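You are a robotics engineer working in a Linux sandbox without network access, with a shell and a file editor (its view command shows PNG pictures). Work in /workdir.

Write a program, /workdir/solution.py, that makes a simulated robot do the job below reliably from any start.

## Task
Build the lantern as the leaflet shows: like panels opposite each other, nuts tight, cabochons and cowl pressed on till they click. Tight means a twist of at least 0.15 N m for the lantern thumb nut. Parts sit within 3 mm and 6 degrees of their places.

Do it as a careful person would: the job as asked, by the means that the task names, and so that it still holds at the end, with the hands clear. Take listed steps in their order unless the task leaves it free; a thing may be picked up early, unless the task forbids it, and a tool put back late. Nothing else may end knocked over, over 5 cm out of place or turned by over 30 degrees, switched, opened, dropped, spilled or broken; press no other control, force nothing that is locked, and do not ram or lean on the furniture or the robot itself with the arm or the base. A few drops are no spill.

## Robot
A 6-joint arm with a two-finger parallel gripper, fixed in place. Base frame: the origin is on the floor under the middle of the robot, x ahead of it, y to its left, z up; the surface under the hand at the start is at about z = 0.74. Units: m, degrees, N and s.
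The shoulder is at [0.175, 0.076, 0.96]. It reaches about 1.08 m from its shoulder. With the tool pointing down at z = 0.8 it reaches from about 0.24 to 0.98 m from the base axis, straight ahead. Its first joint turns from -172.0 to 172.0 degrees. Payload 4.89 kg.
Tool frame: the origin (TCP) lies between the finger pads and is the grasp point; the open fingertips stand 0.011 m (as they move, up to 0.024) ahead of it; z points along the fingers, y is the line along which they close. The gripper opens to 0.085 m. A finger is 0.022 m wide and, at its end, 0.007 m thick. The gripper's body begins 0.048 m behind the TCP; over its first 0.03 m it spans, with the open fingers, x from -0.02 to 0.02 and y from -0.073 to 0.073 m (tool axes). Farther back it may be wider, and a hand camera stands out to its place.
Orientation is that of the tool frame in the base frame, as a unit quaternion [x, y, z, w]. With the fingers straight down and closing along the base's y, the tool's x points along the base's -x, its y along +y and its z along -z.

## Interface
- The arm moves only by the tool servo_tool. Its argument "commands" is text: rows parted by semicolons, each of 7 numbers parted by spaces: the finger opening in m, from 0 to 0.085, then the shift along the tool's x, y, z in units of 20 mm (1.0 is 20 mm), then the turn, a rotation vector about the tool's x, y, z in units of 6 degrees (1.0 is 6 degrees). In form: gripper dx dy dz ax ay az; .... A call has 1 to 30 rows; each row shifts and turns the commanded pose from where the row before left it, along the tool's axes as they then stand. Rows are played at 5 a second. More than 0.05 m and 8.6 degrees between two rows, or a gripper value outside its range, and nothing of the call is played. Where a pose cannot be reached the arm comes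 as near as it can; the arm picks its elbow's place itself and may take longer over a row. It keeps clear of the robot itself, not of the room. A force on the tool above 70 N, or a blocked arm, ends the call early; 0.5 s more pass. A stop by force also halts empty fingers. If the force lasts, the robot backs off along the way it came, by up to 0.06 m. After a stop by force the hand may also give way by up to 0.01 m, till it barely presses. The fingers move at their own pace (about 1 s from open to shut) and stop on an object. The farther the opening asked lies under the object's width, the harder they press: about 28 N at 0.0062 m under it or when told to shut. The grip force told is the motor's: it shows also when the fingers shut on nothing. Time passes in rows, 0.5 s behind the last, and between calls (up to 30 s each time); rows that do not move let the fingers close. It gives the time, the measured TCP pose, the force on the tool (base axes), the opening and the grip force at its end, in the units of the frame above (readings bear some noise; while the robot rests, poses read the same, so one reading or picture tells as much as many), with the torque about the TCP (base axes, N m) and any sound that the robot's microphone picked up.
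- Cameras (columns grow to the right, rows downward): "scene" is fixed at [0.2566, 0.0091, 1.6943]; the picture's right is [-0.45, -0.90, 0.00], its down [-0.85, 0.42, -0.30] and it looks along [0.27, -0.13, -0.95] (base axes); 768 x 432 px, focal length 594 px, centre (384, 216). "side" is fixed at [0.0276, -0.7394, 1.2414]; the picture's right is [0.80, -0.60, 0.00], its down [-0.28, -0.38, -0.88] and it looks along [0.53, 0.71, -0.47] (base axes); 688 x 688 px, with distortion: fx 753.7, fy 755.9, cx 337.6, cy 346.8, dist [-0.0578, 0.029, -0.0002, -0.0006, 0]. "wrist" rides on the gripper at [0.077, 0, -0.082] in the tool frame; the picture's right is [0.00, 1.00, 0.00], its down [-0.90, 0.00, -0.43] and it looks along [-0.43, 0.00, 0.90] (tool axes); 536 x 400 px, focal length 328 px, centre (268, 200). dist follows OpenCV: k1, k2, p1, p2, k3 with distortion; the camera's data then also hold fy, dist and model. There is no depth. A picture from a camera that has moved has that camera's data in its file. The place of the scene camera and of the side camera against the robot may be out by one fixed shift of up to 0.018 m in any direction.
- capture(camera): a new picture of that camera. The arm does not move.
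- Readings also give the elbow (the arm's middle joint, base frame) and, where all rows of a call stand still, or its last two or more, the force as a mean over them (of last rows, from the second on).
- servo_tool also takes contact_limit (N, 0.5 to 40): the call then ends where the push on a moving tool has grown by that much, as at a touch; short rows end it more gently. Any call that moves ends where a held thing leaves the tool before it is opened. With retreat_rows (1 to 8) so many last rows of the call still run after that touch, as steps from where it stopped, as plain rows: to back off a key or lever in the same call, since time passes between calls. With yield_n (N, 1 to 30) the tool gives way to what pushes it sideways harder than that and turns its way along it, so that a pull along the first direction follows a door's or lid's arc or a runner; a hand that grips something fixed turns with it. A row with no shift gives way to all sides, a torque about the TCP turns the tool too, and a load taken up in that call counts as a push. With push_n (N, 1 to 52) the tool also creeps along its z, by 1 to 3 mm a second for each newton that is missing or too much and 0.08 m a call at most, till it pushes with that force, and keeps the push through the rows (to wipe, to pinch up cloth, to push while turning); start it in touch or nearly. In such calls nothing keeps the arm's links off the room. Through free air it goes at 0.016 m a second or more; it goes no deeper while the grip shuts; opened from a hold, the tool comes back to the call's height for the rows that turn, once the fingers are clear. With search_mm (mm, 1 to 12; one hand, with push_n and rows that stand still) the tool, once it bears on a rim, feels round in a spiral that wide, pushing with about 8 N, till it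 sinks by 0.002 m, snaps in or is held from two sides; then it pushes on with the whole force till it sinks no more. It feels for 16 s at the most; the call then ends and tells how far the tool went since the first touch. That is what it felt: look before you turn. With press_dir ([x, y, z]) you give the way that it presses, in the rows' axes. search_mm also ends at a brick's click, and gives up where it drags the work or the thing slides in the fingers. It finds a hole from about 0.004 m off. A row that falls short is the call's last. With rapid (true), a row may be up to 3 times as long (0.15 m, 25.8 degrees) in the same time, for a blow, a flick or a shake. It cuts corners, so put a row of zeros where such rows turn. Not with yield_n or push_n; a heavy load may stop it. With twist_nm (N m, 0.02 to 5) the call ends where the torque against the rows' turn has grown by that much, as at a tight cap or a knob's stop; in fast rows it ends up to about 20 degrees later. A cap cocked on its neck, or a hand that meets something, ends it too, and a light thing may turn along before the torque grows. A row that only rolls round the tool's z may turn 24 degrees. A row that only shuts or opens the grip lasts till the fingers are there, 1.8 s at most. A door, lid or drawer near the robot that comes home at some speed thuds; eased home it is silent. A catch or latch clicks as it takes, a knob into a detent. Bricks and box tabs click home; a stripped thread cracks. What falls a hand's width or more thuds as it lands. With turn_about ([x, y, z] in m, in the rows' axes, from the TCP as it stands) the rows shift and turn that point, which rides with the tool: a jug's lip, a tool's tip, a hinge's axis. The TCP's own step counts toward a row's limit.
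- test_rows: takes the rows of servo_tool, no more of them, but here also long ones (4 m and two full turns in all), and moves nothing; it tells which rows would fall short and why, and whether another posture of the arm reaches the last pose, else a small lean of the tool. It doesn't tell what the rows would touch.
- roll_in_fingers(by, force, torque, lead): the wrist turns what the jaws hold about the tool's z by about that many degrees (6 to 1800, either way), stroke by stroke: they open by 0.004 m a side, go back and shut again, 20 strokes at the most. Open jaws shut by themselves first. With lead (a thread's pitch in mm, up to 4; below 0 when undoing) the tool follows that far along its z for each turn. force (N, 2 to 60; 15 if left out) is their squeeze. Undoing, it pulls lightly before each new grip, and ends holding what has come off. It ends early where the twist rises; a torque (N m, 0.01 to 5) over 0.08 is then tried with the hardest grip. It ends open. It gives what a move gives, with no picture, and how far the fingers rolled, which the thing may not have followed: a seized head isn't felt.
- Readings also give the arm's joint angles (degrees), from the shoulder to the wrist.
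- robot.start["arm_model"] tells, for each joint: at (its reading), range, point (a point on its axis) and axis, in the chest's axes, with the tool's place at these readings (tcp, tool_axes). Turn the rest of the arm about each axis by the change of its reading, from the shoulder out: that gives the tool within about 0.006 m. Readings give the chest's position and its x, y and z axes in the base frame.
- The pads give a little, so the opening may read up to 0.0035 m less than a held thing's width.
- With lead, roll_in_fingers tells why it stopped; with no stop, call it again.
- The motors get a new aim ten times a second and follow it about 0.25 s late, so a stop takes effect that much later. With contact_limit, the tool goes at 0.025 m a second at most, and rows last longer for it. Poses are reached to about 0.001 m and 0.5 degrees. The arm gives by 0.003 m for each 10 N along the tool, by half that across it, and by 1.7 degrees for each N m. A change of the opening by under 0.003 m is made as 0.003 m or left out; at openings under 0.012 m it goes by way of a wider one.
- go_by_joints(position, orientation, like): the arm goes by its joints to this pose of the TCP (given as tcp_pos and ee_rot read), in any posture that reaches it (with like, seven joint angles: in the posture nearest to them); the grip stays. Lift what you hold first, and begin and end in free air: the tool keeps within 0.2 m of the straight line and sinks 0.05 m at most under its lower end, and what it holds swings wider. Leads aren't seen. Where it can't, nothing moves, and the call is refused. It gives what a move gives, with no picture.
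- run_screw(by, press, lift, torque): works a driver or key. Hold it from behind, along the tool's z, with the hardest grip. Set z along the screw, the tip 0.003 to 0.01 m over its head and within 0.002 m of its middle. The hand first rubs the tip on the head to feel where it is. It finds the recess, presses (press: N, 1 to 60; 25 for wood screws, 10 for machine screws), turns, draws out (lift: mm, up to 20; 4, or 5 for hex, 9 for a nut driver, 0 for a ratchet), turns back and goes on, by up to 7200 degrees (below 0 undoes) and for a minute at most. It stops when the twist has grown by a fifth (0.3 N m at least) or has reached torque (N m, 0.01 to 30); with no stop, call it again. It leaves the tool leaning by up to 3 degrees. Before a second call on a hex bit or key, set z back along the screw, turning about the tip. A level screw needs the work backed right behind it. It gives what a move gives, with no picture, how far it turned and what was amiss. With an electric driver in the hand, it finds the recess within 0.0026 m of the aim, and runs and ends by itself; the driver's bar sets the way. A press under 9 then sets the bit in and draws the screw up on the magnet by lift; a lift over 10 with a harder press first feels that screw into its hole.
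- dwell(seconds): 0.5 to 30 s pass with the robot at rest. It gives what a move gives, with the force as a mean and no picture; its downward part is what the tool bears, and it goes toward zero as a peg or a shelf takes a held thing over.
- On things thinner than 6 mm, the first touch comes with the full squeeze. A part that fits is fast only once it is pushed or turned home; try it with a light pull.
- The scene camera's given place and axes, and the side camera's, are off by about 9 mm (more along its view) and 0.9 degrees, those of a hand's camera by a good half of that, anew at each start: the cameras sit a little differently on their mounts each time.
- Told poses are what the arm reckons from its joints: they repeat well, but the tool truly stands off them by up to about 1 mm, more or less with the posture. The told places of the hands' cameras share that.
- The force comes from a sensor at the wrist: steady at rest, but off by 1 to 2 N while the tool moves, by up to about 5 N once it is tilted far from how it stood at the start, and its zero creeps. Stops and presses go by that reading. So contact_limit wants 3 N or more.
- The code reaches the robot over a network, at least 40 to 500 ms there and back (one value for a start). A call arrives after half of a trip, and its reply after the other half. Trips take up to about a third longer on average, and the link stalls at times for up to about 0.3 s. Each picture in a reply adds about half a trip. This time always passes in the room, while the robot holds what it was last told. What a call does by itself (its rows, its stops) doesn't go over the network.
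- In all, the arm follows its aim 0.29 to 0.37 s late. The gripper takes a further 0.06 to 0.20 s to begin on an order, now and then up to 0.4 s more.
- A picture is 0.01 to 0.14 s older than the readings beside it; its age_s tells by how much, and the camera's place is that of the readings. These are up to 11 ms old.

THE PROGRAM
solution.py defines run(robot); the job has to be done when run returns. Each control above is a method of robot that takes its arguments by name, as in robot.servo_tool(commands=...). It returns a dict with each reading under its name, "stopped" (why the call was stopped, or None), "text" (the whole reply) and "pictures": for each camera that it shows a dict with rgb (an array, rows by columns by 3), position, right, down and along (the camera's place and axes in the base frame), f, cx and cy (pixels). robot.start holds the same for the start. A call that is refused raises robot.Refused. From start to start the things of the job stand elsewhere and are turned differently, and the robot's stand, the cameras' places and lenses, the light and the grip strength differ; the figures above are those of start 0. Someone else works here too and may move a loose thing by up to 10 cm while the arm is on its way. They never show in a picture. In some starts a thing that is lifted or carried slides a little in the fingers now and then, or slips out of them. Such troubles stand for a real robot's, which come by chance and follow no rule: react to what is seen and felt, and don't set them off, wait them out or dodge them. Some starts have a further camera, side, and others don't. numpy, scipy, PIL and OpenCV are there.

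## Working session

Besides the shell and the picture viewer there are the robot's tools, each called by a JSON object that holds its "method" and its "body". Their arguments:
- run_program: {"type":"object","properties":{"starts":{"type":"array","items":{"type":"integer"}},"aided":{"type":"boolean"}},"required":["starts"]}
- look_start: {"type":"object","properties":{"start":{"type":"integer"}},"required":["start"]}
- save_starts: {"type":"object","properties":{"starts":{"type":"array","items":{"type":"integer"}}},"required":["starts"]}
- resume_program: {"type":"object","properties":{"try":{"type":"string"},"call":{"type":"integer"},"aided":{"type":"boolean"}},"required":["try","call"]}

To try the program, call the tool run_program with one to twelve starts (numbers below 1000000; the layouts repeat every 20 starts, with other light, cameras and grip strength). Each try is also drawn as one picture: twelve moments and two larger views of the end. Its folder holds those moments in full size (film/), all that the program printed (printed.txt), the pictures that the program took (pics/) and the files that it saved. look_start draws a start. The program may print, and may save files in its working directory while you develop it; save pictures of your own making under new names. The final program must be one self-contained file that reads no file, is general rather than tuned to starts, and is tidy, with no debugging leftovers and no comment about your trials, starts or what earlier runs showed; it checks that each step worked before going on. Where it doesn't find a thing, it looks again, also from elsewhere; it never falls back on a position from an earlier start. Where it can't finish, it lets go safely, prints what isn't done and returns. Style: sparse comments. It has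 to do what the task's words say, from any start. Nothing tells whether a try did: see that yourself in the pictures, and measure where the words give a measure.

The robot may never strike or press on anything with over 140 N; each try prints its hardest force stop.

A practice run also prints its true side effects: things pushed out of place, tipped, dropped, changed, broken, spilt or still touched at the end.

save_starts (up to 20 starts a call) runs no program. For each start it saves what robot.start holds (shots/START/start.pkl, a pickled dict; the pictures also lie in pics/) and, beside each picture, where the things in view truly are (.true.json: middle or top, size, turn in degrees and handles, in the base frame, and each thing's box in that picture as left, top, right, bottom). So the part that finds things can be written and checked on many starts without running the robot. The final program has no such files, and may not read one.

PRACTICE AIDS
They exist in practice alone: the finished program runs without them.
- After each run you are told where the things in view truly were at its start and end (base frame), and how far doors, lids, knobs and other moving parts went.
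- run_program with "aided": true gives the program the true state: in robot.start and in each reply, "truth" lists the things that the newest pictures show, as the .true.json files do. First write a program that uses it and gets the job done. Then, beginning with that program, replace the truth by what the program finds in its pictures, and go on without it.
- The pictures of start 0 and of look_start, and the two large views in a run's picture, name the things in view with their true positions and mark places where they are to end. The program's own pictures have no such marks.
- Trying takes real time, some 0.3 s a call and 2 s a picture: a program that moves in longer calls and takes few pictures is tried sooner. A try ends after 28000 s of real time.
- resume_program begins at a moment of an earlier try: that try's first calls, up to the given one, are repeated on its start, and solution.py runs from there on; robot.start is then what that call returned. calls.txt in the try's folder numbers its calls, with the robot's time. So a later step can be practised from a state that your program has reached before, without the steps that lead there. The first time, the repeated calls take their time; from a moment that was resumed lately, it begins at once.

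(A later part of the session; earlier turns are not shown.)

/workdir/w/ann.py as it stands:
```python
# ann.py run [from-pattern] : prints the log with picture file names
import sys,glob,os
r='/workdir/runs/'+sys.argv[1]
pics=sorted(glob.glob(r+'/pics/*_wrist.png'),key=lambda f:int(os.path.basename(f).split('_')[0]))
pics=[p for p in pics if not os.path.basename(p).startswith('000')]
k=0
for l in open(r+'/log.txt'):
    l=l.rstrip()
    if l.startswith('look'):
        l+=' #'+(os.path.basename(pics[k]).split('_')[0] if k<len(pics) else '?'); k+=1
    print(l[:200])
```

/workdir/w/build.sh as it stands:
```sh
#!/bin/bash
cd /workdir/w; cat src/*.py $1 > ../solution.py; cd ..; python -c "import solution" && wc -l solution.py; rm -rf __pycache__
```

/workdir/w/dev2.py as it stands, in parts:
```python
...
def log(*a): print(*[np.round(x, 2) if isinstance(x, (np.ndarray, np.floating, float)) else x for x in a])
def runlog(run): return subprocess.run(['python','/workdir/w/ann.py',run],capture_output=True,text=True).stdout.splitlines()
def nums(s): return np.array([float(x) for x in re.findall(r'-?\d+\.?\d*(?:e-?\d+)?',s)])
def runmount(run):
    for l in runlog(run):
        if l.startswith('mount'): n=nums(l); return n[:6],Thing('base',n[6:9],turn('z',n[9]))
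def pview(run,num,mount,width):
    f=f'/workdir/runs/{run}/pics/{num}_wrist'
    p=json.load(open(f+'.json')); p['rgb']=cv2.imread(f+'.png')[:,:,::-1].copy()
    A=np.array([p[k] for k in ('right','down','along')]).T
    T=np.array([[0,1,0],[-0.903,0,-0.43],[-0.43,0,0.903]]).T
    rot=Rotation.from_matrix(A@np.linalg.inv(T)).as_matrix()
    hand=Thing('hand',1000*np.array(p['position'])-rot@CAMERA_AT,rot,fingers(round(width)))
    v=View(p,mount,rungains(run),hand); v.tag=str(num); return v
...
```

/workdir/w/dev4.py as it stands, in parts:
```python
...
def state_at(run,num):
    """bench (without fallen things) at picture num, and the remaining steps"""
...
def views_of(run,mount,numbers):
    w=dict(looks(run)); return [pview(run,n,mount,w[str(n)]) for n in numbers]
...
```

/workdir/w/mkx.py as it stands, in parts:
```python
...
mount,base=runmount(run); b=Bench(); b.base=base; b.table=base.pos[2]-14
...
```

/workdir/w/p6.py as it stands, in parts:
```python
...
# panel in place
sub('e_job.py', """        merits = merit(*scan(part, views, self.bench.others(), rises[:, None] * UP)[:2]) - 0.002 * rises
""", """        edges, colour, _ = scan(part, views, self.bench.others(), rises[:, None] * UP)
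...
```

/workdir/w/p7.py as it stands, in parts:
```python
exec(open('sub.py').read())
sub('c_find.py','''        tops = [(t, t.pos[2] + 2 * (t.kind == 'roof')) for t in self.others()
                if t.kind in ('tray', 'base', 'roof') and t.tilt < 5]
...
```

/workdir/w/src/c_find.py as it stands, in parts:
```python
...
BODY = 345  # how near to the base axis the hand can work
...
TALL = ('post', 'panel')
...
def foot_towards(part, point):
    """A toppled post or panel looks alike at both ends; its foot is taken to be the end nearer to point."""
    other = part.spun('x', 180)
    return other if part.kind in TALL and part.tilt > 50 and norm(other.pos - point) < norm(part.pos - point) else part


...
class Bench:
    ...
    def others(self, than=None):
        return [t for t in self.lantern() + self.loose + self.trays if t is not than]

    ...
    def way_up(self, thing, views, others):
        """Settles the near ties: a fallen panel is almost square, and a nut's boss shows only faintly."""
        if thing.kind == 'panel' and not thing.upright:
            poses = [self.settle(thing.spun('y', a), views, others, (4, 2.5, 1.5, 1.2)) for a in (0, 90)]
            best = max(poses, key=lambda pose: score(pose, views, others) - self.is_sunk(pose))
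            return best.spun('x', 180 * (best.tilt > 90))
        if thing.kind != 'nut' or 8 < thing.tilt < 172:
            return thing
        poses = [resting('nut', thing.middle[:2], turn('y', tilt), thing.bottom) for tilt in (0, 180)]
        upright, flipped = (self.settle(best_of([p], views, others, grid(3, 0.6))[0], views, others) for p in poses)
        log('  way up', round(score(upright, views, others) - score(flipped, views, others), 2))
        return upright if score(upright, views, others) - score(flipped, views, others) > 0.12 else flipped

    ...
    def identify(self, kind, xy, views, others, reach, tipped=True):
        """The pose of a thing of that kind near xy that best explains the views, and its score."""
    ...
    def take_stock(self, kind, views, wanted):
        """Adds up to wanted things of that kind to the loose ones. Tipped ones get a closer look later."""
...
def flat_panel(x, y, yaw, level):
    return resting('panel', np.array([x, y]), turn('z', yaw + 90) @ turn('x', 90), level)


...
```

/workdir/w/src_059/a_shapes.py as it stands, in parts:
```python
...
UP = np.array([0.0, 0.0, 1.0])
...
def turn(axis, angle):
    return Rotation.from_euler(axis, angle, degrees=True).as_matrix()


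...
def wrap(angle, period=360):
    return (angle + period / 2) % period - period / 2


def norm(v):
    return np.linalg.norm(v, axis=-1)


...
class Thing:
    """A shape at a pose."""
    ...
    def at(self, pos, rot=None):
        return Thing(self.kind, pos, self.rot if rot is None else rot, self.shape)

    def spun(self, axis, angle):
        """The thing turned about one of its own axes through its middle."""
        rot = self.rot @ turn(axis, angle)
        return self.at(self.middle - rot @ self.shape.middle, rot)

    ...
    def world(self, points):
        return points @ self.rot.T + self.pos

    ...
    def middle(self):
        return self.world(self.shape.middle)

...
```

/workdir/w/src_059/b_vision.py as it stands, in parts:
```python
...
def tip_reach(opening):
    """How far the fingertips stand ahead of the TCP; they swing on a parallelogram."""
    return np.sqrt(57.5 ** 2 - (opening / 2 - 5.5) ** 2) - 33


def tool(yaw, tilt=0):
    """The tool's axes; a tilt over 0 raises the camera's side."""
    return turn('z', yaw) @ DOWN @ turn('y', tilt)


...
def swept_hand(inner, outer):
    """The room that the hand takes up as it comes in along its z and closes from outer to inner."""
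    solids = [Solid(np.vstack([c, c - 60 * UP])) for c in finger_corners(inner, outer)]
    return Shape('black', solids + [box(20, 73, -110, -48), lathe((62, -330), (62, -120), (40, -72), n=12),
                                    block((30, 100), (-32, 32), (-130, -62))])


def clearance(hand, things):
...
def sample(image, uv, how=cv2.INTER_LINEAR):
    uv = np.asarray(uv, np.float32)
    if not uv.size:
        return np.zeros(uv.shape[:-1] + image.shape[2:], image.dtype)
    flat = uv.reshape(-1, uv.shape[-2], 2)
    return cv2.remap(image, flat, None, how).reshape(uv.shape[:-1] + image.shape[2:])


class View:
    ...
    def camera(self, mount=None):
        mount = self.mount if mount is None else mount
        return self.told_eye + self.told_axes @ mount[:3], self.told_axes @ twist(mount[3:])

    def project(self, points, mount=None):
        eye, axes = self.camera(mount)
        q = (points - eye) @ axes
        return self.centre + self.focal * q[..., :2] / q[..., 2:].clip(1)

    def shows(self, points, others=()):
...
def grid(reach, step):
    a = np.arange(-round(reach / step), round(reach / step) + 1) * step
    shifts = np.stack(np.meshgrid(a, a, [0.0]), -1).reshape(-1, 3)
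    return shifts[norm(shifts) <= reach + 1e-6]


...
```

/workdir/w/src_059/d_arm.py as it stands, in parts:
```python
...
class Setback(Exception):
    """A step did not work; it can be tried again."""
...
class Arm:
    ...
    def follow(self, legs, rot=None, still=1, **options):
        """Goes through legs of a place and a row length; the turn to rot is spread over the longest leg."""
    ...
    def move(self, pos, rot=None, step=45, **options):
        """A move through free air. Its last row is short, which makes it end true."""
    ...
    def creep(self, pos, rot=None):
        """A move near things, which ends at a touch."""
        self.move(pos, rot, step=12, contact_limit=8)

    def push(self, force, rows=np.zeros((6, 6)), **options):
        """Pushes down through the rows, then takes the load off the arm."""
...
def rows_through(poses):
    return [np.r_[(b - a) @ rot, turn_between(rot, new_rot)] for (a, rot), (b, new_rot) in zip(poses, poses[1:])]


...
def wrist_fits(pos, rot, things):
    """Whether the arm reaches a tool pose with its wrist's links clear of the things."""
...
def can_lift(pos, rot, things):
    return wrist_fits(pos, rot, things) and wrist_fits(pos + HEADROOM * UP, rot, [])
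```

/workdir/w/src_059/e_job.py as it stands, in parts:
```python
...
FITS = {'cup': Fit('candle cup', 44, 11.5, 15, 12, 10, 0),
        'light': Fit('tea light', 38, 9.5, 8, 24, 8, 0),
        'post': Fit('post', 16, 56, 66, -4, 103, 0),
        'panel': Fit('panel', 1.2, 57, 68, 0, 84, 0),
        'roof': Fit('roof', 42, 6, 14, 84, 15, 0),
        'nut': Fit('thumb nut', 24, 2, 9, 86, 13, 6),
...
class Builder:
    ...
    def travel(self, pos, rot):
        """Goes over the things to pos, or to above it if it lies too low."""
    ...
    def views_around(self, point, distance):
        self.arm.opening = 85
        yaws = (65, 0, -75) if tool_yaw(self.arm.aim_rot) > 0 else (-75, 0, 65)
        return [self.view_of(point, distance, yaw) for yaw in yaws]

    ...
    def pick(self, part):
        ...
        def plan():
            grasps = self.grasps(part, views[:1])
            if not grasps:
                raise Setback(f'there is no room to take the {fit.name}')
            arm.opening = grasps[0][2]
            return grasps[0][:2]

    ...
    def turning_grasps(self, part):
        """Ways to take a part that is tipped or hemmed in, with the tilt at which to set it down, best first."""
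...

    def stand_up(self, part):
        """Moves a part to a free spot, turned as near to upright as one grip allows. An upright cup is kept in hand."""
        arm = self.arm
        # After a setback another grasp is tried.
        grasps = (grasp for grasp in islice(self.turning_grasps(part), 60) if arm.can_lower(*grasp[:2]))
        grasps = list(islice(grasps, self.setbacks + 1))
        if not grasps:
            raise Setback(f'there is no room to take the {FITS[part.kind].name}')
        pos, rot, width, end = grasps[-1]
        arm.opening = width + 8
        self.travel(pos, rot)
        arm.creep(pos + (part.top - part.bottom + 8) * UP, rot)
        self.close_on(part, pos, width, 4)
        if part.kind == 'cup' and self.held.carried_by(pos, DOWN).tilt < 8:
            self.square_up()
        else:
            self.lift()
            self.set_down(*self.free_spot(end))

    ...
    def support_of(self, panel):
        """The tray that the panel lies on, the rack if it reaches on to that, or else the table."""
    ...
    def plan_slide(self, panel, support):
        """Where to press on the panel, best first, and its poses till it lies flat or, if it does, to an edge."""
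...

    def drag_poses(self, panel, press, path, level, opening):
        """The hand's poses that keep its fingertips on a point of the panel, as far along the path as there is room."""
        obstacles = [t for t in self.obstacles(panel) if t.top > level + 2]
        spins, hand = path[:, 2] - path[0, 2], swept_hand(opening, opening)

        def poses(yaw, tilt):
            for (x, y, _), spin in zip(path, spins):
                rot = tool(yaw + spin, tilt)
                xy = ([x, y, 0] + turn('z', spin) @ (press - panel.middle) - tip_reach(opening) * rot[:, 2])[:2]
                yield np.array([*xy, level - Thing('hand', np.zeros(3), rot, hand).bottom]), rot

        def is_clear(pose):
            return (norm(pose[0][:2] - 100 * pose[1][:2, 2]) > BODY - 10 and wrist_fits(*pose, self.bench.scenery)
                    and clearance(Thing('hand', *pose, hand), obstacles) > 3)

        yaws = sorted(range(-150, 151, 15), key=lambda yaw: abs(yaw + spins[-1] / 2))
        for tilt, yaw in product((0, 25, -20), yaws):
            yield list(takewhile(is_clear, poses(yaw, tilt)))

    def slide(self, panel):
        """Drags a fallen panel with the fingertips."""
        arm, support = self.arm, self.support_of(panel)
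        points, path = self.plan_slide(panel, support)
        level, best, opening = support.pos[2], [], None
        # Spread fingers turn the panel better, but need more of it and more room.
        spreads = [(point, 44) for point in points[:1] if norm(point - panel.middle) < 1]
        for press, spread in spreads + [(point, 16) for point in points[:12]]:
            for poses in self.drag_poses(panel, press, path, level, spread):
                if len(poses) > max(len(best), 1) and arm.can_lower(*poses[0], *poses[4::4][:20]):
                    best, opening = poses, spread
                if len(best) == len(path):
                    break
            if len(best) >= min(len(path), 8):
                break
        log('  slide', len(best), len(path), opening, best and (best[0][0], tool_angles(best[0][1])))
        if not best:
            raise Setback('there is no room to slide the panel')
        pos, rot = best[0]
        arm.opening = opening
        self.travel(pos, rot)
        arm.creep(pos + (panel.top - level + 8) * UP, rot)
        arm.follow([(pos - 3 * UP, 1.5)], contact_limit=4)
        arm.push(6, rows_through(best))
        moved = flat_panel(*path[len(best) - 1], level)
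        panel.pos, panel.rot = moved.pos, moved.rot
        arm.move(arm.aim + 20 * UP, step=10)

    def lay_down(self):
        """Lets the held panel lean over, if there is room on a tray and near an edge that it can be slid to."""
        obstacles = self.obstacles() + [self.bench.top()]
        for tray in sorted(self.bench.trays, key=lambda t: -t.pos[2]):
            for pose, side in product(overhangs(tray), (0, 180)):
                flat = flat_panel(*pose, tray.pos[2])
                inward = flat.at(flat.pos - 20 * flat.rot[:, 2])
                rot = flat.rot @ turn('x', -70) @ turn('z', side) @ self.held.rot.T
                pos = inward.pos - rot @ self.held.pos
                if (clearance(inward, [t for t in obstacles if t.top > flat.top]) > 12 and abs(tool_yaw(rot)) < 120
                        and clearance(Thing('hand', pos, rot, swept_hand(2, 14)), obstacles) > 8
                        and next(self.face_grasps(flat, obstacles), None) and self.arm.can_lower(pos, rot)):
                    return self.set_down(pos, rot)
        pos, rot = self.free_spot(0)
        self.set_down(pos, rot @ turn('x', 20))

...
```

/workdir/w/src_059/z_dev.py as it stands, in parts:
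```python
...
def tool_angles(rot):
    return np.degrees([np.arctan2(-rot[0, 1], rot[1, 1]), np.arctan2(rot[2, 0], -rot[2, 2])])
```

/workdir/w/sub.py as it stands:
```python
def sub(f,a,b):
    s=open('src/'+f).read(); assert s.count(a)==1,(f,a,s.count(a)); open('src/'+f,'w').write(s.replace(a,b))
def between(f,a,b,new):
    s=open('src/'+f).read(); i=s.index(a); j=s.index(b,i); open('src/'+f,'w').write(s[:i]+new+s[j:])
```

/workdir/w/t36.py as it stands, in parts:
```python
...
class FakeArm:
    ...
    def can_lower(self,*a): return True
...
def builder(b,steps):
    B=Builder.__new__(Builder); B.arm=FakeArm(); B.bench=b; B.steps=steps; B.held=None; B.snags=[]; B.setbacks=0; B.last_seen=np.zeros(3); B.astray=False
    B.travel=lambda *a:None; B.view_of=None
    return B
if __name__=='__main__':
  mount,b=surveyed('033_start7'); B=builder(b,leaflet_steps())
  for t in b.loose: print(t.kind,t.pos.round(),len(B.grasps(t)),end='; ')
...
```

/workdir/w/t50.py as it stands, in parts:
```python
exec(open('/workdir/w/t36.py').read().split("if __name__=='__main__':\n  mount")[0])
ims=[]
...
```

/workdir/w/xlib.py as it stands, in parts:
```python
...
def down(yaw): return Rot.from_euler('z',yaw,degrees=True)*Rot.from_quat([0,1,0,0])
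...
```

View /workdir/w/m0.png

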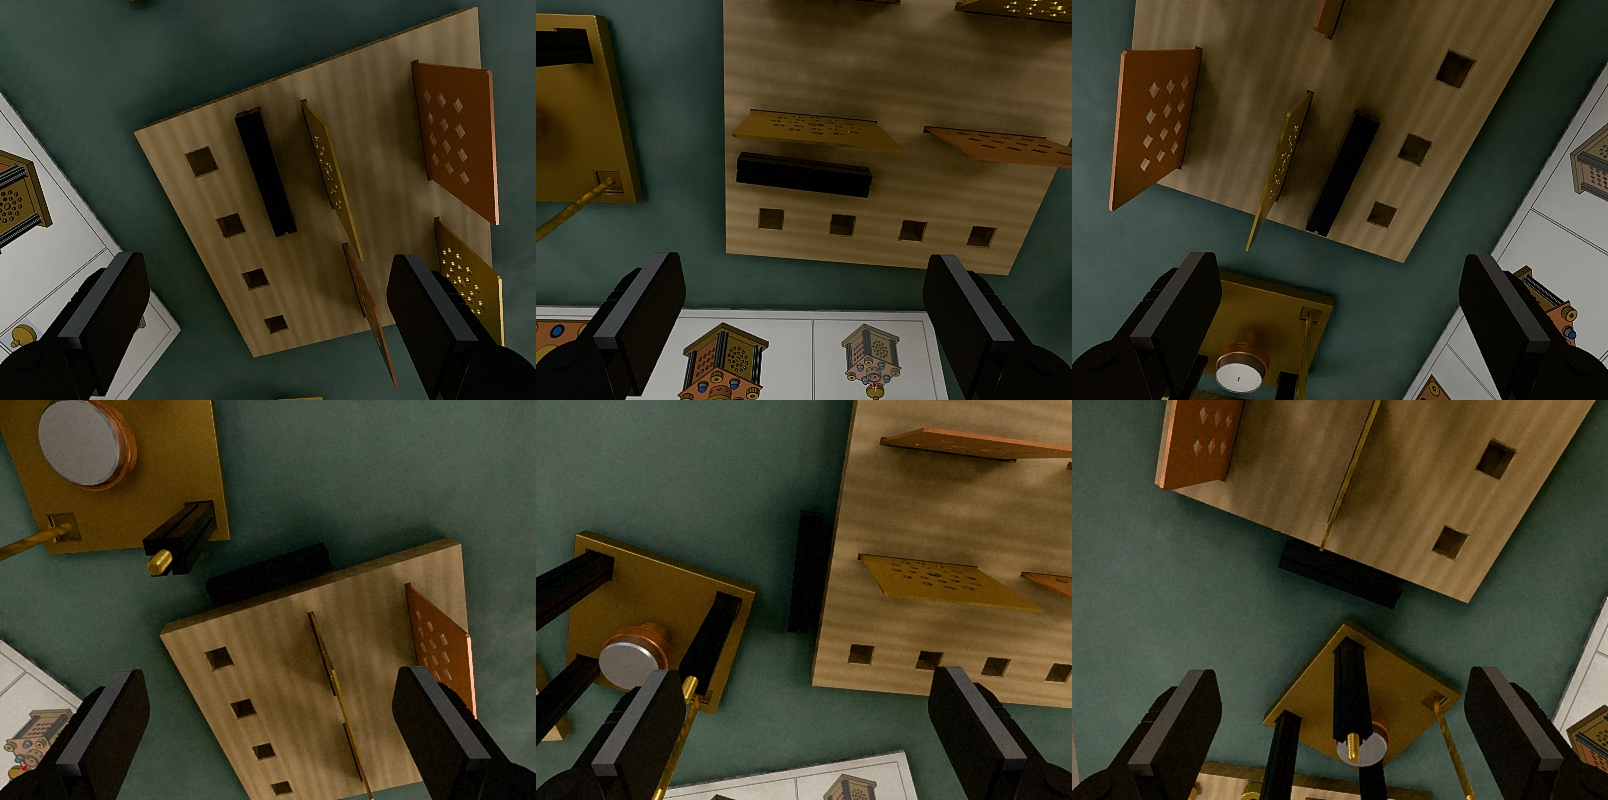

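```bash
cd /workdir/w; sed -n '/^class Thing/,$p' src/a_shapes.py | sed -n '1,200p' | grep -v '^$' | sed -n '/def spun/,/def world/p;/^def tip_reach/,$p' | head -75; grep -n "def " src/b_vision.py; python ann.py 060_start89 | sed -n '/^== light/,/^== post/p' | grep -v '^  turning' | cut -c1-120 | head -50
```

```text
    def spun(self, axis, angle):
        """The thing turned about one of its own axes through its middle."""
        rot = self.rot @ turn(axis, angle)
        return self.at(self.middle - rot @ self.shape.middle, rot)
    def carried_by(self, pos, rot):
        return self.at(pos + rot @ self.pos, rot @ self.rot)
    def seen_from(self, pos, rot):
        return self.at((self.pos - pos) @ rot, rot.T @ self.rot)
    def world(self, points):
8:def tip_reach(opening):
13:def tool(yaw, tilt=0):
18:def finger_corners(inner, outer):
28:def fingers(opening):
33:def swept_hand(inner, outer):
40:def clearance(hand, things):
54:def white_balance(views):
63:def colour_classes(rgb, gains):
78:def sample(image, uv, how=cv2.INTER_LINEAR):
89:    def __init__(self, picture, mount, gains, hand):
103:    def colours(self):
106:    def camera(self, mount=None):
110:    def project(self, points, mount=None):
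115:    def shows(self, points, others=()):
124:    def edges_of(self, thing, others=()):
134:    def without(self, things):
143:    def agreement(self, uv, normals):
148:    def nearest_edges(self, uv, normals, reach):
162:def refine(thing, views, others, slack, reaches=(2.5, 1.5, 1.2), mount=None):
172:    def posed(x):
176:    def misses(values):
206:def scan(thing, views, others, shifts):
224:def merit(edges, colour):
228:def score(thing, views, others):
233:def has_own_edges(thing, views, others):
238:def grid(reach, step):
244:def best_of(guesses, views, others, shifts, keep=1):
253:def calibrate(base, views):
264:    def misses(x):
== light 185.8
look 49.6 #102
  confirm light [ 610.74 -363.87  753.91] [ 0.2   0.44 -0.13] 0.0 0.0 0.81
look 49.6 #104
  confirm light [ 611.3  -363.79  754.25] [0.55 0.08 0.34] 0.0 0.0 0.75
  at grasp [ 0.2  -0.41  0.05] [-15.17   0.14] 50
  held [ 0.24  0.   32.65] 37.6 37.4
DROP light [ 563.1 -160.   899.7] 209.6 22.0
SETBACK dropped on purpose 209.6 [ 563.1 -160.   899.7] 22.0
look 84.8 #117
look 84.8 #119
look 84.8 #121
  found light [ 560.8  -227.37  775.83] 91 0.82 True
look 84.8 #124
look 84.8 #126
look 84.8 #128
  close look [ 555.41 -221.72  775.44] 88.94 [-0.    1.    0.02] 0.75
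  at grasp [-0.07  0.79  0.03] [-43.54  53.85] 45
DROP light [ 568.8 -234.4  893.4] 254.5 21.6
SETBACK dropped on purpose 254.5 [ 568.8 -234.4  893.4] 21.6
look 85.3 #145
look 85.3 #148
look 85.3 #150
  found light [ 543.29 -211.62  755.87] 0 0.84 True
look 50.0 #152
  confirm light [ 543.13 -211.13  755.91] [-0.17  0.48  0.03] 0.0 0.0 0.73
look 50.0 #156
  confirm light [ 543.46 -211.12  756.12] [0.33 0.02 0.21] 0.0 0.0 0.73
  at grasp [0.14 0.12 0.29] [-60.26  -0.06] 50
  held [-0.01  0.   32.78] 37.2 38.2
look 37.2 #163
  hold 0.6 0.0 0.6
  lantern [543.91 -75.82 753.97] 69.2 [0.1  0.11] 0.07 0.7
  over [ 0.49 -0.09 14.05] [-20.8   0. ]
  lowered 7.5 [ 0.55 -0.34] [-0.6 -0.8  1.4] stopped in row 9: the force on the tool changed by
look 37.2 #167
  hold 0.6 -0.5 0.61
  pushed 8 {'search_mm': 3} [-1.85 -0.64 -7.9 ] [ 0.5 -0.9  2. ]  stopped in row 8: it sank and bears again, or is held 
  lowered -0.3 [0.1 0. ] [ 0.3 -0.8  1.3] stopped in row 3: the force on the tool changed by
look 60.0 #175
  lantern [543.84 -75.92 753.97] 69.18 [-0.07 -0.1 ] -0.01 0.73
  in place -1.0 0.7 0.68
== post 317.5
```

```bash
cd /workdir/w; sed -n '1,52p;86,124p' src/b_vision.py
cat > t51.py <<'EOF'
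exec(open('/workdir/w/dev2.py').read())
rows=[]
def crop(v,p):
    uv=v.project(p[None])[0]; r=int(328*26/norm(p-v.camera()[0]))
    im=cv2.getRectSubPix(v.rgb.astype('u1'),(2*r,2*r),tuple(map(float,uv))); return cv2.resize(im,(130,130),interpolation=cv2.INTER_CUBIC)[:,:,::-1]
runs=[os.path.basename(d) for d in sorted(glob.glob('/workdir/runs/05[268]_*')+glob.glob('/workdir/runs/060_start89'))]
ims=[]
for run in runs:
    mount,_=runmount(run); last=None
    for l in runlog(run):
        if l.startswith('look'): last=(l.split('#')[1],float(l.split()[1]))
        if l.startswith('  confirm light'):
            p=nums(l)[:3]+[0,0,15.6]; v=pview(run,last[0],mount,last[1]); ims.append(crop(v,p))
ims=ims[:72]; ims+=[np.zeros_like(ims[0])]*(-len(ims)%12)
cv2.imwrite('m0.png',np.vstack([np.hstack(ims[i:i+12]) for i in range(0,len(ims),12)]))
EOF
export OMP_NUM_THREADS=1 OPENBLAS_NUM_THREADS=1; python t51.py
```

```text
# ---------------------------------------------------------------- the hand

CAMERA_AT = np.array([77.0, 0.0, -82.0])
CAMERA_ALONG = np.array([-0.43, 0.0, 0.903])
DOWN = np.diag([-1.0, 1.0, -1.0])


def tip_reach(opening):
    """How far the fingertips stand ahead of the TCP; they swing on a parallelogram."""
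    return np.sqrt(57.5 ** 2 - (opening / 2 - 5.5) ** 2) - 33


def tool(yaw, tilt=0):
    """The tool's axes; a tilt over 0 raises the camera's side."""
    return turn('z', yaw) @ DOWN @ turn('y', tilt)


def finger_corners(inner, outer):
    tip, y = tip_reach(inner), outer / 2
    parts = [(11, [(inner / 2, tip), (y + 7.5, tip), (y + 7.5, tip - 46), (inner / 2, tip - 46)]),
             (9, [(y + 6, tip - 13), (y + 9, tip - 15), (y + 14, tip - 38), (y + 6, tip - 46)]),
             (19, [(y + 4, tip - 48), (y + 20, tip - 40), (y + 27, tip - 46), (73, -48), (73, -80), (y + 4, -80)])]
    return [np.array([(x, side * y, z) for x in (-half, half) for y, z in outline])
            for half, outline in parts for side in (1, -1)]


@cache
def fingers(opening):
    return Shape('black', [Solid(c) for c in finger_corners(opening, opening)])


@cache
def swept_hand(inner, outer):
    """The room that the hand takes up as it comes in along its z and closes from outer to inner."""
    solids = [Solid(np.vstack([c, c - 60 * UP])) for c in finger_corners(inner, outer)]
    return Shape('black', solids + [box(20, 73, -110, -48), lathe((62, -330), (62, -120), (40, -72), n=12),
                                    block((30, 100), (-32, 32), (-130, -62))])


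def clearance(hand, things):
    gaps = [50]
    for thing in things:
        if norm(thing.middle - hand.middle) < thing.shape.reach + hand.shape.reach:
            gaps.append(hand.distance(thing.world(thing.shape.skin)).min())
            gaps.append(thing.distance(hand.world(hand.shape.corners)).min())
    return min(gaps)


# ---------------------------------------------------------------- pictures

TABLE_GREEN = np.array([60, 76, 64])

class View:
    """A wrist picture. mount corrects the camera's told place (mm) and axes (degrees), gains its colour cast."""

    def __init__(self, picture, mount, gains, hand):
        self.mount, self.gains, self.hand = mount, gains, hand
        self.told_eye = 1000 * np.array(picture['position'])
        self.told_axes = Rotation.from_matrix(np.array([picture[k] for k in ('right', 'down', 'along')]).T).as_matrix()
        self.focal = picture['f']
        self.centre = np.array([picture['cx'], picture['cy']]) - 0.5
        self.rgb = np.asarray(picture['rgb'], np.float32)
        self.size = np.array(self.rgb.shape[1::-1])
        self.tone = 16 * np.sqrt(cv2.GaussianBlur(self.rgb, (0, 0), 0.6) + 12)
        gx, gy = (cv2.Sobel(self.tone, -1, *order, scale=1 / 8) for order in ((1, 0), (0, 1)))
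        xx, yy, xy = (cv2.GaussianBlur(p.sum(2), (0, 0), 0.6) for p in (gx * gx, gy * gy, gx * gy))
        self.grain = np.dstack([xx - yy, 2 * xy]) / (xx + yy + 30)[..., None]

    @cached_property
    def colours(self):
        return colour_classes(self.rgb, self.gains)

    def camera(self, mount=None):
        mount = self.mount if mount is None else mount
        return self.told_eye + self.told_axes @ mount[:3], self.told_axes @ twist(mount[3:])

    def project(self, points, mount=None):
        eye, axes = self.camera(mount)
        q = (points - eye) @ axes
        return self.centre + self.focal * q[..., :2] / q[..., 2:].clip(1)

    def shows(self, points, others=()):
        uv, eye = self.project(points), self.camera()[0]
        shown = ((uv > 3) & (uv < self.size - 4)).all(1)
        for other in (self.hand, *others):
            ray = eye - points[shown]
            if (norm(np.cross(ray, other.middle - points[shown])) < other.shape.reach * norm(ray)).any():
                shown[shown] = ~other.hides(points[shown], eye, 0.4)
        return shown

    def edges_of(self, thing, others=()):
```

View /workdir/w/m0.png

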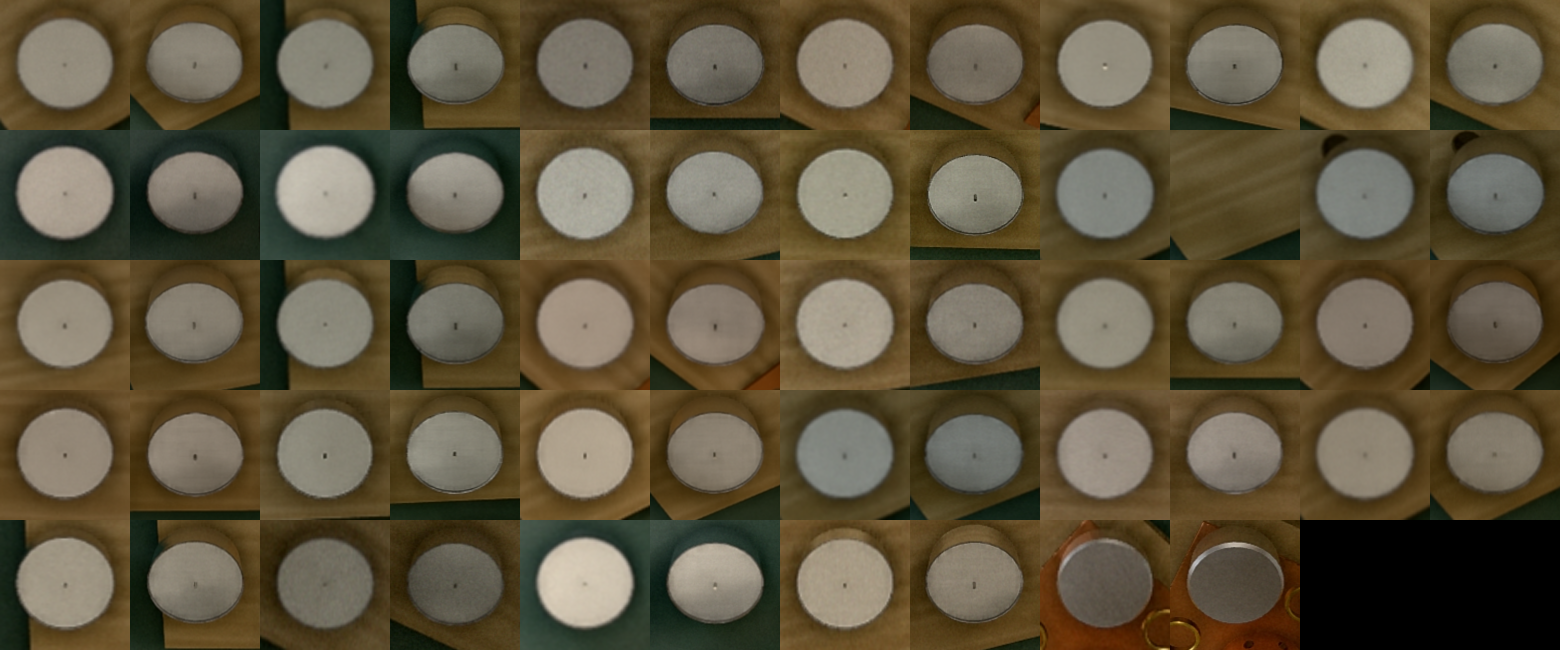

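```bash
cd /workdir/w; cat > t52.py <<'EOF'
exec(open('/workdir/w/dev2.py').read())
def wick(light, view, off=0):
    grey = view.rgb.sum(2)
    specks = cv2.GaussianBlur(grey, (0, 0), 2.5) - cv2.GaussianBlur(grey, (0, 0), 0.9)
    disc_ = grid(11, 0.4)
    v = sample(specks, view.project(disc_ + [*light.middle[:2], light.top]))
    if off:
        c=norm(disc_-[7.5,0,0])<3; return v[c].max()/v[(norm(disc_)>5)&~c].std()
    return v[norm(disc_) < 3].max() / v[norm(disc_) > 5].std()
runs=[os.path.basename(d) for d in sorted(glob.glob('/workdir/runs/0[45]*')+glob.glob('/workdir/runs/060_*')) if os.path.exists(d+'/log.txt')]
out=[]
for run in runs:
    m=runmount(run)
    if not m: continue
    mount=m[0]; last=None; cur=[]
    for l in runlog(run):
        if l.startswith('look'): last=(l.split('#')[1],float(l.split()[1]))
        if l.startswith('  confirm light') and nums(l)[-1]>.36 and last[0]!='?':
            t=Thing('light',nums(l)[:3],np.eye(3)); v=pview(run,last[0],mount,last[1]); cur.append((wick(t,v),wick(t,v,1),norm(t.middle-v.camera()[0])))
        if l.startswith('  at grasp') and cur: out.append((run,cur[-2:])); cur=[]
out.sort(key=lambda o:max(c[0] for c in o[1]))
print(len(out))
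for run,cur in out[:10]: print(run,np.round(cur,1).tolist())
print('first view', np.sort([c[0][0] for r,c in out])[:12].round(1))
print('null',np.sort([x[1] for r,c in out for x in c])[-8:].round(1))
EOF
export OMP_NUM_THREADS=1 OPENBLAS_NUM_THREADS=1; python t52.py
```

```text
57
060_start89 [[2.8, 2.4, 218.5], [1.7, 2.3, 140.7]]
040_start12 [[21.5, 1.3, 219.4], [18.8, 4.0, 142.0]]
058_start86 [[10.0, 3.3, 228.8], [22.8, 2.2, 148.2]]
052_start64 [[23.9, 2.8, 222.4], [20.8, 2.6, 143.2]]
060_start93 [[27.4, 2.0, 221.7], [25.1, 2.7, 140.8]]
056_start81 [[28.1, 1.6, 232.8], [23.8, 1.3, 154.2]]
052_start69 [[27.0, 1.0, 228.0], [29.4, 1.7, 146.5]]
040_start16 [[16.4, 1.6, 222.4], [29.7, 1.9, 144.1]]
052_start62 [[28.9, 2.1, 224.0], [29.7, 2.6, 143.9]]
056_start71 [[20.7, 2.3, 238.0], [30.3, 1.6, 158.2]]
first view [ 2.8 10.  16.4 20.7 21.5 23.9 25.6 26.7 26.8 27.  27.1 27.1]
null [3.3 3.3 3.4 3.5 4.  4.2 4.2 4.7]
```

```bash
cd /workdir/w; cp -r src src_060; cat > p8.py <<'EOF'
exec(open('sub.py').read())
sub('c_find.py','''    """A toppled post or panel looks alike at both ends; its foot is taken to be the end nearer to point."""
    other = part.spun('x', 180)
    return other if part.kind in TALL and part.tilt > 50 and norm(other.pos - point) < norm(part.pos - point) else part
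''','''    """Some parts look alike at both ends when they lie; the foot is then taken to be the end nearer to point."""
    if part.kind in (*TALL, 'light') and 50 < part.tilt < 130:
        return min(part, part.spun('x', 180), key=lambda pose: norm(pose.pos - point))
    return part


def lacks_wick(light, views, others):
    """Whether near views show the tea light's top face, and none of them a dark speck in its middle."""
    face, contrasts = grid(11, 0.4), []
    points = light.world(face + light.shape.corners[:, 2].max() * UP)
    for view in views:
        if norm(light.middle - view.camera()[0]) < 270 and view.shows(points, others).all():
            grey = view.rgb.sum(2)
            specks = cv2.GaussianBlur(grey, (0, 0), 2.5) - cv2.GaussianBlur(grey, (0, 0), 0.9)
            specks = sample(specks, view.project(points))
            contrasts.append(specks[norm(face) < 3].max() / specks[norm(face) > 5].std())
    log('  wick', np.array(contrasts))
    return max(contrasts, default=np.inf) < 6.5
''')
sub('c_find.py','''        """Settles the near ties: a fallen panel is almost square, and a nut's boss shows only faintly."""
''','''        """Settles the near ties: a panel is almost square, and a nut or tea light looks much the same upside down."""
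        if thing.kind == 'light' and not 50 < thing.tilt < 130:
            thing = thing.spun('x', 180 * (thing.tilt > 90))
            return thing.spun('x', 180 * lacks_wick(thing, views, others))
''')

# dragging, shared by panels and hemmed-in parts
between('e_job.py','    def drag_poses(','    def lay_down(','''    def slide(self, panel):
        """Drags a fallen panel with the fingertips."""
        support = self.support_of(panel)
        points, path = self.plan_slide(panel, support)
        level, best, opening = support.pos[2], [], None
        obstacles = [t for t in self.obstacles(panel) if t.top > level + 2]
        # Spread fingers turn the panel better, but need more of it and more room.
        spreads = [(point, 44) for point in points[:1] if norm(point - panel.middle) < 1]
        for press, spread in spreads + [(point, 16) for point in points[:12]]:
            for poses in self.drag_poses(press - panel.middle, path, level, spread, obstacles):
                if len(poses) > max(len(best), 1) and self.arm.can_lower(*poses[0], *poses[4::4][:20]):
                    best, opening = poses, spread
                if len(best) == len(path):
                    break
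            if len(best) >= min(len(path), 8):
                break
        log('  slide', len(best), len(path), opening, best and (best[0][0], tool_angles(best[0][1])))
        if not best:
            raise Setback('there is no room to slide the panel')
        self.drag(best, opening, panel.top - level + 8)
        moved = flat_panel(*path[len(best) - 1], level)
        panel.pos, panel.rot = moved.pos, moved.rot

''')
sub('e_job.py','''    def stand_up(self, part):''','''    def drag_poses(self, press, path, level, opening, obstacles):
        """The hand's poses that keep its fingertips at press from a part's middle, as far as its path has room."""
        spins, hand = path[:, 2] - path[0, 2], swept_hand(opening, opening)

        def poses(yaw, tilt):
            for (x, y, _), spin in zip(path, spins):
                rot = tool(yaw + spin, tilt)
                xy = ([x, y, 0] + turn('z', spin) @ press - tip_reach(opening) * rot[:, 2])[:2]
                yield np.array([*xy, level - Thing('hand', np.zeros(3), rot, hand).bottom]), rot

        def is_clear(pose):
            return (norm(pose[0][:2] - 100 * pose[1][:2, 2]) > BODY - 10 and wrist_fits(*pose, self.bench.scenery)
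                    and clearance(Thing('hand', *pose, hand), obstacles) > 3)

        yaws = sorted(range(-150, 151, 15), key=lambda yaw: abs(yaw + spins[-1] / 2))
        for tilt, yaw in product((0, 25, -20), yaws):
            yield list(takewhile(is_clear, poses(yaw, tilt)))

    def drag(self, poses, opening, approach):
        """Sets the fingertips on a part from the height approach and takes it along through the hand's poses."""
        arm, (pos, rot) = self.arm, poses[0]
        arm.opening = opening
        self.travel(pos, rot)
        arm.creep(pos + approach * UP, rot)
        arm.follow([(pos - 3 * UP, 1.5)], contact_limit=4)
        arm.push(6, rows_through(poses))
        arm.move(arm.aim + 20 * UP, step=10)

    def ways_out(self, part):
        """Where a hemmed-in part can be dragged in a straight line so that the hand fits round it, nearest first."""
        bench, fit, obstacles = self.bench, FITS[part.kind], self.obstacles(part)
        walls, level = [t for t in obstacles if t.top > part.bottom + 4], bench.level(part.middle[:2])
        room, hand = min(clearance(part, walls) - 1.5, 2), swept_hand(fit.width, fit.width + 8)
        along = np.degrees(np.arctan2(part.rot[1, 2], part.rot[0, 2]))
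        ways = [turn('z', along + a)[:, 0] for a in range(0, 360, 15)]
        ends, step = ((part, part.spun('x', 180)), 180) if part.kind == 'post' else ((part,), 45)
        for distance in range(8, 200, 8):
            ways = [way for way in ways if clearance(part.at(part.pos + distance * way), walls) > room
                    and bench.level((part.middle + (distance + 8) * way)[:2]) == level
                    and norm((part.middle + distance * way)[:2]) > BODY + 20]
            for way, end in product(ways, ends):
                moved = end.at(end.pos + distance * way)
                pos = np.array([*moved.world(fit.waist * UP)[:2], part.bottom + 2 + tip_reach(fit.width)])
                if any(clearance(Thing('hand', pos, rot, hand), walls) > 7 and can_lift(pos, rot, obstacles)
                       for rot in map(tool, wrap(along + np.arange(0, 360, step)))):
                    yield moved

    def drag_out(self, part):
        """Drags a part that can't be taken where it lies to where it can."""
        obstacles = [t for t in self.obstacles(part) if t.top > part.top - 2]
        presses = [np.zeros(3)]
        if part.kind == 'post':
            axis = np.array([*part.rot[:2, 2], 0])
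            presses = [a * axis + b * np.cross(UP, axis) for b in (0, 4, -4) for a in (0, 15, -15, 30, -30)]
        for moved in islice(self.ways_out(part), 20) if part.top - part.bottom < 48 else []:
            steps = 2 + int(norm(moved.middle - part.middle) / 6)
            path = np.linspace(part.middle, moved.middle, steps) * [1, 1, 0]
            for press in presses:
                for poses in self.drag_poses(press, path, part.top, 0, obstacles):
                    if len(poses) == steps and self.arm.can_lower(*poses[0], poses[-1]):
                        log('  drag out', part.middle, moved.middle, press, tool_angles(poses[0][1]))
                        self.drag(poses, 0, 8)
                        part.pos, part.rot, self.last_seen = moved.pos, moved.rot, moved.pos
                        return
        raise Setback(f'there is no room to take the {FITS[part.kind].name}')

    def stand_up(self, part):''')
sub('e_job.py','''        if not grasps:
            raise Setback(f'there is no room to take the {FITS[part.kind].name}')
        pos, rot, width, end''','''        if not grasps:
            return self.drag_out(part)
        pos, rot, width, end''')
EOF
python p8.py
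cat > t53.py <<'EOF'
exec(open('/workdir/w/t36.py').read().split("if __name__=='__main__':\n  mount")[0])
for run,ns in (('060_start83',(370,372,374)),('060_start89',(306,308,310))):
    mount,b,steps=state_at(run,ns[0]); b.loose=[t for t in b.loose if t.kind not in ('post','cup','light')]
    vs=views_of(run,mount,ns); B=builder(b,steps); t0=time.time()
    b.take_stock('post',vs,1); print(time.time()-t0)
    if b.loose[-1].kind!='post':
        p,g=b.identify('post',np.array([496,39.]),vs,b.others(),6); print(g); b.loose.append(p)
    p=b.loose[-1]; print(run,p.middle,p.tilt); t0=time.time()
    try: B.stand_up(p)
    except Exception as e: print('EXC',repr(e))
    print(time.time()-t0); print(len(list(islice(B.turning_grasps(p),3))))
EOF
export OMP_NUM_THREADS=1 OPENBLAS_NUM_THREADS=1; python t53.py
```

```text
  found post [665.84 -13.73 766.57] 90 0.85 True
66.25682473182678
060_start83 [660.08 -57.35 766.82] 89.67849191446106
EXC NameError("name 'tool_angles' is not defined")
2.4997975826263428
0
  found post [539.98  33.58 748.3 ] 90 0.42 True
48.51908826828003
0.41988923282365775
060_start89 [496.32  39.04 748.25] 90.10347805224565
EXC NameError("name 'tool_angles' is not defined")
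2.3496575355529785
0
```

```bash
cd /workdir/w; echo "
def tool_angles(rot):
    return np.degrees([np.arctan2(-rot[0, 1], rot[1, 1]), np.arctan2(rot[2, 0], -rot[2, 2])])" >> dev2.py
cat > t53.py <<'EOF'
exec(open('/workdir/w/t36.py').read().split("if __name__=='__main__':\n  mount")[0])
for run,ns,xy in (('060_start83',(370,372,374),(660,-57)),('060_start89',(306,308,310),(496,39))):
    mount,b,steps=state_at(run,ns[0]); b.loose=[t for t in b.loose if t.kind not in ('post','cup','light')]
    vs=views_of(run,mount,ns); B=builder(b,steps); t0=time.time()
    p,g=b.identify('post',np.array(xy,float),vs,b.others(),6); print(g); b.loose.append(p)
    print(run,p.middle,p.tilt); t0=time.time()
    try: B.stand_up(p)
    except Exception as e: print('EXC',repr(e))
    print(time.time()-t0); print(len(list(islice(B.turning_grasps(p),3))))
EOF
export OMP_NUM_THREADS=1 OPENBLAS_NUM_THREADS=1; python t53.py
```

```text
0.8425113768000736
060_start83 [659.96 -57.35 766.76] 89.88805495581016
  drag out [659.96 -57.35 766.76] [ 641.64 -101.72  766.76] [0. 0. 0.] [-15.   0.]
   arm creep [660.  -57.4 807.2]
2.729349374771118
  turning 90 82.56 -27 63 [-6.5  0.   5. ] 16
  turning 90 82.56 -27 66 [-6.5  0.   5. ] 16
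  turning 90 82.56 0 0 [0. 0. 7.] 16
3
0.41988923282365775
060_start89 [496.32  39.04 748.25] 90.10347805224565
  drag out [496.32  39.04 748.25] [459.47  23.48 748.25] [-0.  0.  0.] [-45.   0.]
   arm creep [496.3  39.  788.6]
2.50753116607666
  turning 90 -7.11 0 0 [0. 0. 7.] 16
  turning 90 -7.11 -9 -9 [0. 0. 5.] 16
  turning 90 -7.11 9 9 [3.5 0.  5. ] 16
3
```

```bash
cd /workdir/w; cat > body1.txt <<'EOF'
b.loose = homes
B.astray, B.last_seen = True, np.array([660, -57, 760.])
try:
    B.fit()
except Exception as e:
    print('Stopped', e); log(__import__('traceback').format_exc())
EOF
export OMP_NUM_THREADS=1 OPENBLAS_NUM_THREADS=1; python ann.py 060_start83 | grep -E '^==|lowered|over' | tail -12 | cut -c1-100; python mkx.py 060_start83 5 body1.txt; ./build.sh x_res.py
```

```text
  over [-0.82 -0.16 14.28] [-1.75  0.  ]
  lowered -0.6 [-0.41 -0.18] [-0.7  0.7  5. ]
== post 302.1
  over [  0.69  -0.04 108.16] [-1.85  0.  ]
  lowered -0.1 [-0.35 -0.12] [-0.1  0.1  0.2] stopped in row 4: the force on the tool changed by
== post 444.9
  over [ -0.53   0.53 109.28] [-1.79  0.  ]
  lowered 0.2 [-0.37 -0.63] [ 0.1 -1.   0.9] stopped in row 5: the force on the tool changed by
== post 485.1
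  over [  0.71   0.05 109.12] [-1.89  0.  ]
  lowered 0.1 [-0.14 -0.18] [-0.2  0.   0.2] stopped in row 5: the force on the tool changed by
== post 794.2
2166 solution.py
```

{"method": "resume_program", "body": {"try": "060_start83", "call": 374}}

```text
start 83: the program ran to its end; ended at 1333 s after 99 calls; force stops 0; side effects: none; picture: runs/061_start83/film.png
truly, at the start (base frame, m): lantern base middle [0.624, -0.242, 0.796], turned 88.0 degrees; grooved post middle [0.714, 0.08, 0.788], turned -95.0 degrees; grooved post middle [0.709, 0.026, 0.788], turned -95.0 degrees; grooved post middle [0.704, -0.028, 0.788], turned -95.0 degrees; grooved post middle [0.699, -0.082, 0.788], turned -95.0 degrees; brass lantern panel middle [0.562, 0.07, 0.785], turned -95.0 degrees; brass lantern panel middle [0.622, -0.05, 0.785], turned -95.0 degrees; copper lantern panel middle [0.552, -0.044, 0.785], turned -95.0 degrees; copper lantern panel middle [0.632, 0.063, 0.785], turned -95.0 degrees; candle cup middle [0.638, -0.554, 0.754], turned -91.0 degrees; tea light middle [0.716, -0.555, 0.762], turned -91.0 degrees; lantern roof middle [0.686, -0.429, 0.765], turned -91.0 degrees; lantern thumb nut middle [0.587, -0.368, 0.761], turned 33.0 degrees; resin cabochon middle [0.505, -0.461, 0.762], turned -9.0 degrees; lantern thumb nut middle [0.6, -0.443, 0.761], turned -178.0 degrees; resin cabochon middle [0.558, -0.447, 0.762], turned -126.0 degrees
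truly, at the end (base frame, m): lantern base middle [0.624, -0.242, 0.796], turned 88.0 degrees; grooved post middle [0.578, -0.285, 0.794], turned -92.0 degrees; grooved post middle [0.581, -0.196, 0.794], turned -92.0 degrees; grooved post middle [0.668, -0.288, 0.794], turned 88.0 degrees; grooved post middle [0.671, -0.199, 0.794], turned 88.0 degrees; brass lantern panel middle [0.562, 0.07, 0.785], turned -95.0 degrees; brass lantern panel middle [0.621, -0.05, 0.785], turned -95.0 degrees; copper lantern panel middle [0.552, -0.044, 0.785], turned -95.0 degrees; copper lantern panel middle [0.632, 0.063, 0.785], turned -95.0 degrees; candle cup middle [0.624, -0.242, 0.776], turned -97.0 degrees; tea light middle [0.624, -0.242, 0.786], turned -101.0 degrees; lantern roof middle [0.686, -0.429, 0.765], turned -91.0 degrees; lantern thumb nut middle [0.587, -0.368, 0.761], turned 33.0 degrees; resin cabochon middle [0.505, -0.461, 0.762], turned -9.0 degrees; lantern thumb nut middle [0.6, -0.443, 0.761], turned -178.0 degrees; resin cabochon middle [0.558, -0.447, 0.762], turned -126.0 degrees
```

```bash
cd /workdir/w; python ann.py 061_start83 | grep -vE '^look|^  turning|lantern' | cut -c1-140 | head -30; cat > body2.txt <<'EOF'
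b.loose = homes
b.loose.append(Thing('post', [496.4, 39.0, 748.2], turn('z', 83) @ turn('x', 90)))
p = b.loose[-1]; p.pos = p.pos - (p.middle - p.pos)
try:
    B.fit()
except Exception as e:
    print('Stopped', e); log(__import__('traceback').format_exc())
EOF
export OMP_NUM_THREADS=1 OPENBLAS_NUM_THREADS=1; python mkx.py 060_start89 5 body2.txt; ./build.sh x_res.py
```

```text
  found post [ 654.26 -100.89  766.45] 90 0.84 True
  close look [660.07 -57.07 765.96] 89.43 [0.03 1.   0.01] 0.85
  drag out [660.07 -57.07 765.96] [ 666.42 -104.65  765.96] [ 0. -0.  0.] [-0.  0.]
  pushed 6 {} [  7.5  -47.48  -0.21] [0.3 3.3 5.8]
  close look [ 666.64 -103.94  767.16] 89.72 [0. 1. 0.] 0.78
  at grasp [-0.28  0.25 -0.3 ] [-97.7    0.24] 24
  set down [ 480.36 -232.2   749.37] [90.  0.] [ 0.36 -0.1   0.29] 15.9
  found post [ 480.67 -231.98  748.74] 90 0.71 True
  close look [ 480.8  -188.07  748.44] 89.45 [0.   1.   0.01] 0.73
  at grasp [-0.07 -0.41  0.09] [89.85 35.9 ] 24
  set down [479.82 229.02 740.43] [-90. -53.] [ 0.24  0.48 -0.27] 15.9
  found post [480.45 229.09 740.88] 0 0.8 True
  confirm post [480.31 228.94 740.88] [-0.14 -0.15 -0.  ] 0.0 -0.0 0.72
  confirm post [480.35 228.92 740.88] [ 0.04 -0.02  0.01] 0.0 -0.3 0.72
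  at grasp [0.25 0.18 0.17] [-0.34 -0.12] 28
  held [ 0.18  0.   80.72] 15.9 22.8
  hold 0.62 -0.5 0.62
  over [ -0.35  -0.82 108.33] [-1.83  0.  ]
  lowered 0.1 [-0.17 -0.21] [ 0.7  0.6 -0.5] stopped in row 4: the force on the tool changed by
  in place 1.5 0.58 0.56
2167 solution.py
```

{"method": "resume_program", "body": {"try": "060_start89", "call": 310}}

```text
start 89: the program ran to its end; ended at 1057 s after 91 calls; force stops 0; side effects: none; picture: runs/062_start89/film.png
truly, at the start (base frame, m): lantern base middle [0.543, -0.076, 0.796], turned -111.0 degrees; grooved post middle [0.579, 0.243, 0.788], turned -97.0 degrees; grooved post middle [0.572, 0.19, 0.788], turned -97.0 degrees; grooved post middle [0.565, 0.136, 0.788], turned -97.0 degrees; grooved post middle [0.559, 0.082, 0.788], turned -97.0 degrees; brass lantern panel middle [0.427, 0.238, 0.785], turned -97.0 degrees; brass lantern panel middle [0.483, 0.116, 0.785], turned -97.0 degrees; copper lantern panel middle [0.413, 0.125, 0.785], turned -97.0 degrees; copper lantern panel middle [0.497, 0.229, 0.785], turned -97.0 degrees; candle cup middle [0.542, -0.383, 0.754], turned -87.0 degrees; tea light middle [0.61, -0.364, 0.762], turned -32.0 degrees; lantern roof middle [0.582, -0.255, 0.765], turned -87.0 degrees; lantern thumb nut middle [0.472, -0.197, 0.761], turned -151.0 degrees; resin cabochon middle [0.441, -0.336, 0.762], turned 81.0 degrees; lantern thumb nut middle [0.473, -0.266, 0.761], turned -87.0 degrees; resin cabochon middle [0.409, -0.313, 0.762], turned -87.0 degrees
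truly, at the end (base frame, m): lantern base middle [0.543, -0.076, 0.796], turned -111.0 degrees; grooved post middle [0.57, -0.133, 0.794], turned -110.0 degrees; grooved post middle [0.486, -0.102, 0.794], turned -111.0 degrees; grooved post middle [0.517, -0.017, 0.794], turned -111.0 degrees; grooved post middle [0.601, -0.049, 0.794], turned 67.0 degrees; brass lantern panel middle [0.427, 0.238, 0.785], turned -97.0 degrees; brass lantern panel middle [0.483, 0.116, 0.785], turned -97.0 degrees; copper lantern panel middle [0.413, 0.125, 0.785], turned -97.0 degrees; copper lantern panel middle [0.497, 0.229, 0.785], turned -97.0 degrees; candle cup middle [0.543, -0.076, 0.776], turned -97.0 degrees; tea light middle [0.542, -0.076, 0.786], turned 172.0 degrees; lantern roof middle [0.582, -0.255, 0.765], turned -87.0 degrees; lantern thumb nut middle [0.472, -0.197, 0.761], turned -151.0 degrees; resin cabochon middle [0.441, -0.336, 0.762], turned 81.0 degrees; lantern thumb nut middle [0.473, -0.266, 0.761], turned -87.0 degrees; resin cabochon middle [0.409, -0.313, 0.762], turned -87.0 degrees
```

```bash
cd /workdir/w; python ann.py 062_start89 | grep -E 'drag|SETB|pushed' | cut -c1-140; cat > body3.txt <<'EOF'
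b.loose = homes + [Thing('roof', [582, -255, 753.9], turn('z', -87))]
B.astray, B.last_seen = True, np.array([560, -220, 760.])
try:
    B.fit()
    B.views_around(b.base.pos + 40 * UP, 200)
except Exception as e:
    print('Stopped', e); log(__import__('traceback').format_exc())
EOF
export OMP_NUM_THREADS=1 OPENBLAS_NUM_THREADS=1; python mkx.py 060_start89 1 body3.txt; ./build.sh x_res.py
```

```text
  drag out [496.53  39.04 747.94] [467.06  26.58 747.94] [0. 0. 0.] [-45.   0.]
  pushed 6 {} [-28.12 -12.35  -0.4 ] [1.7 0.1 6.2]
2167 solution.py
```

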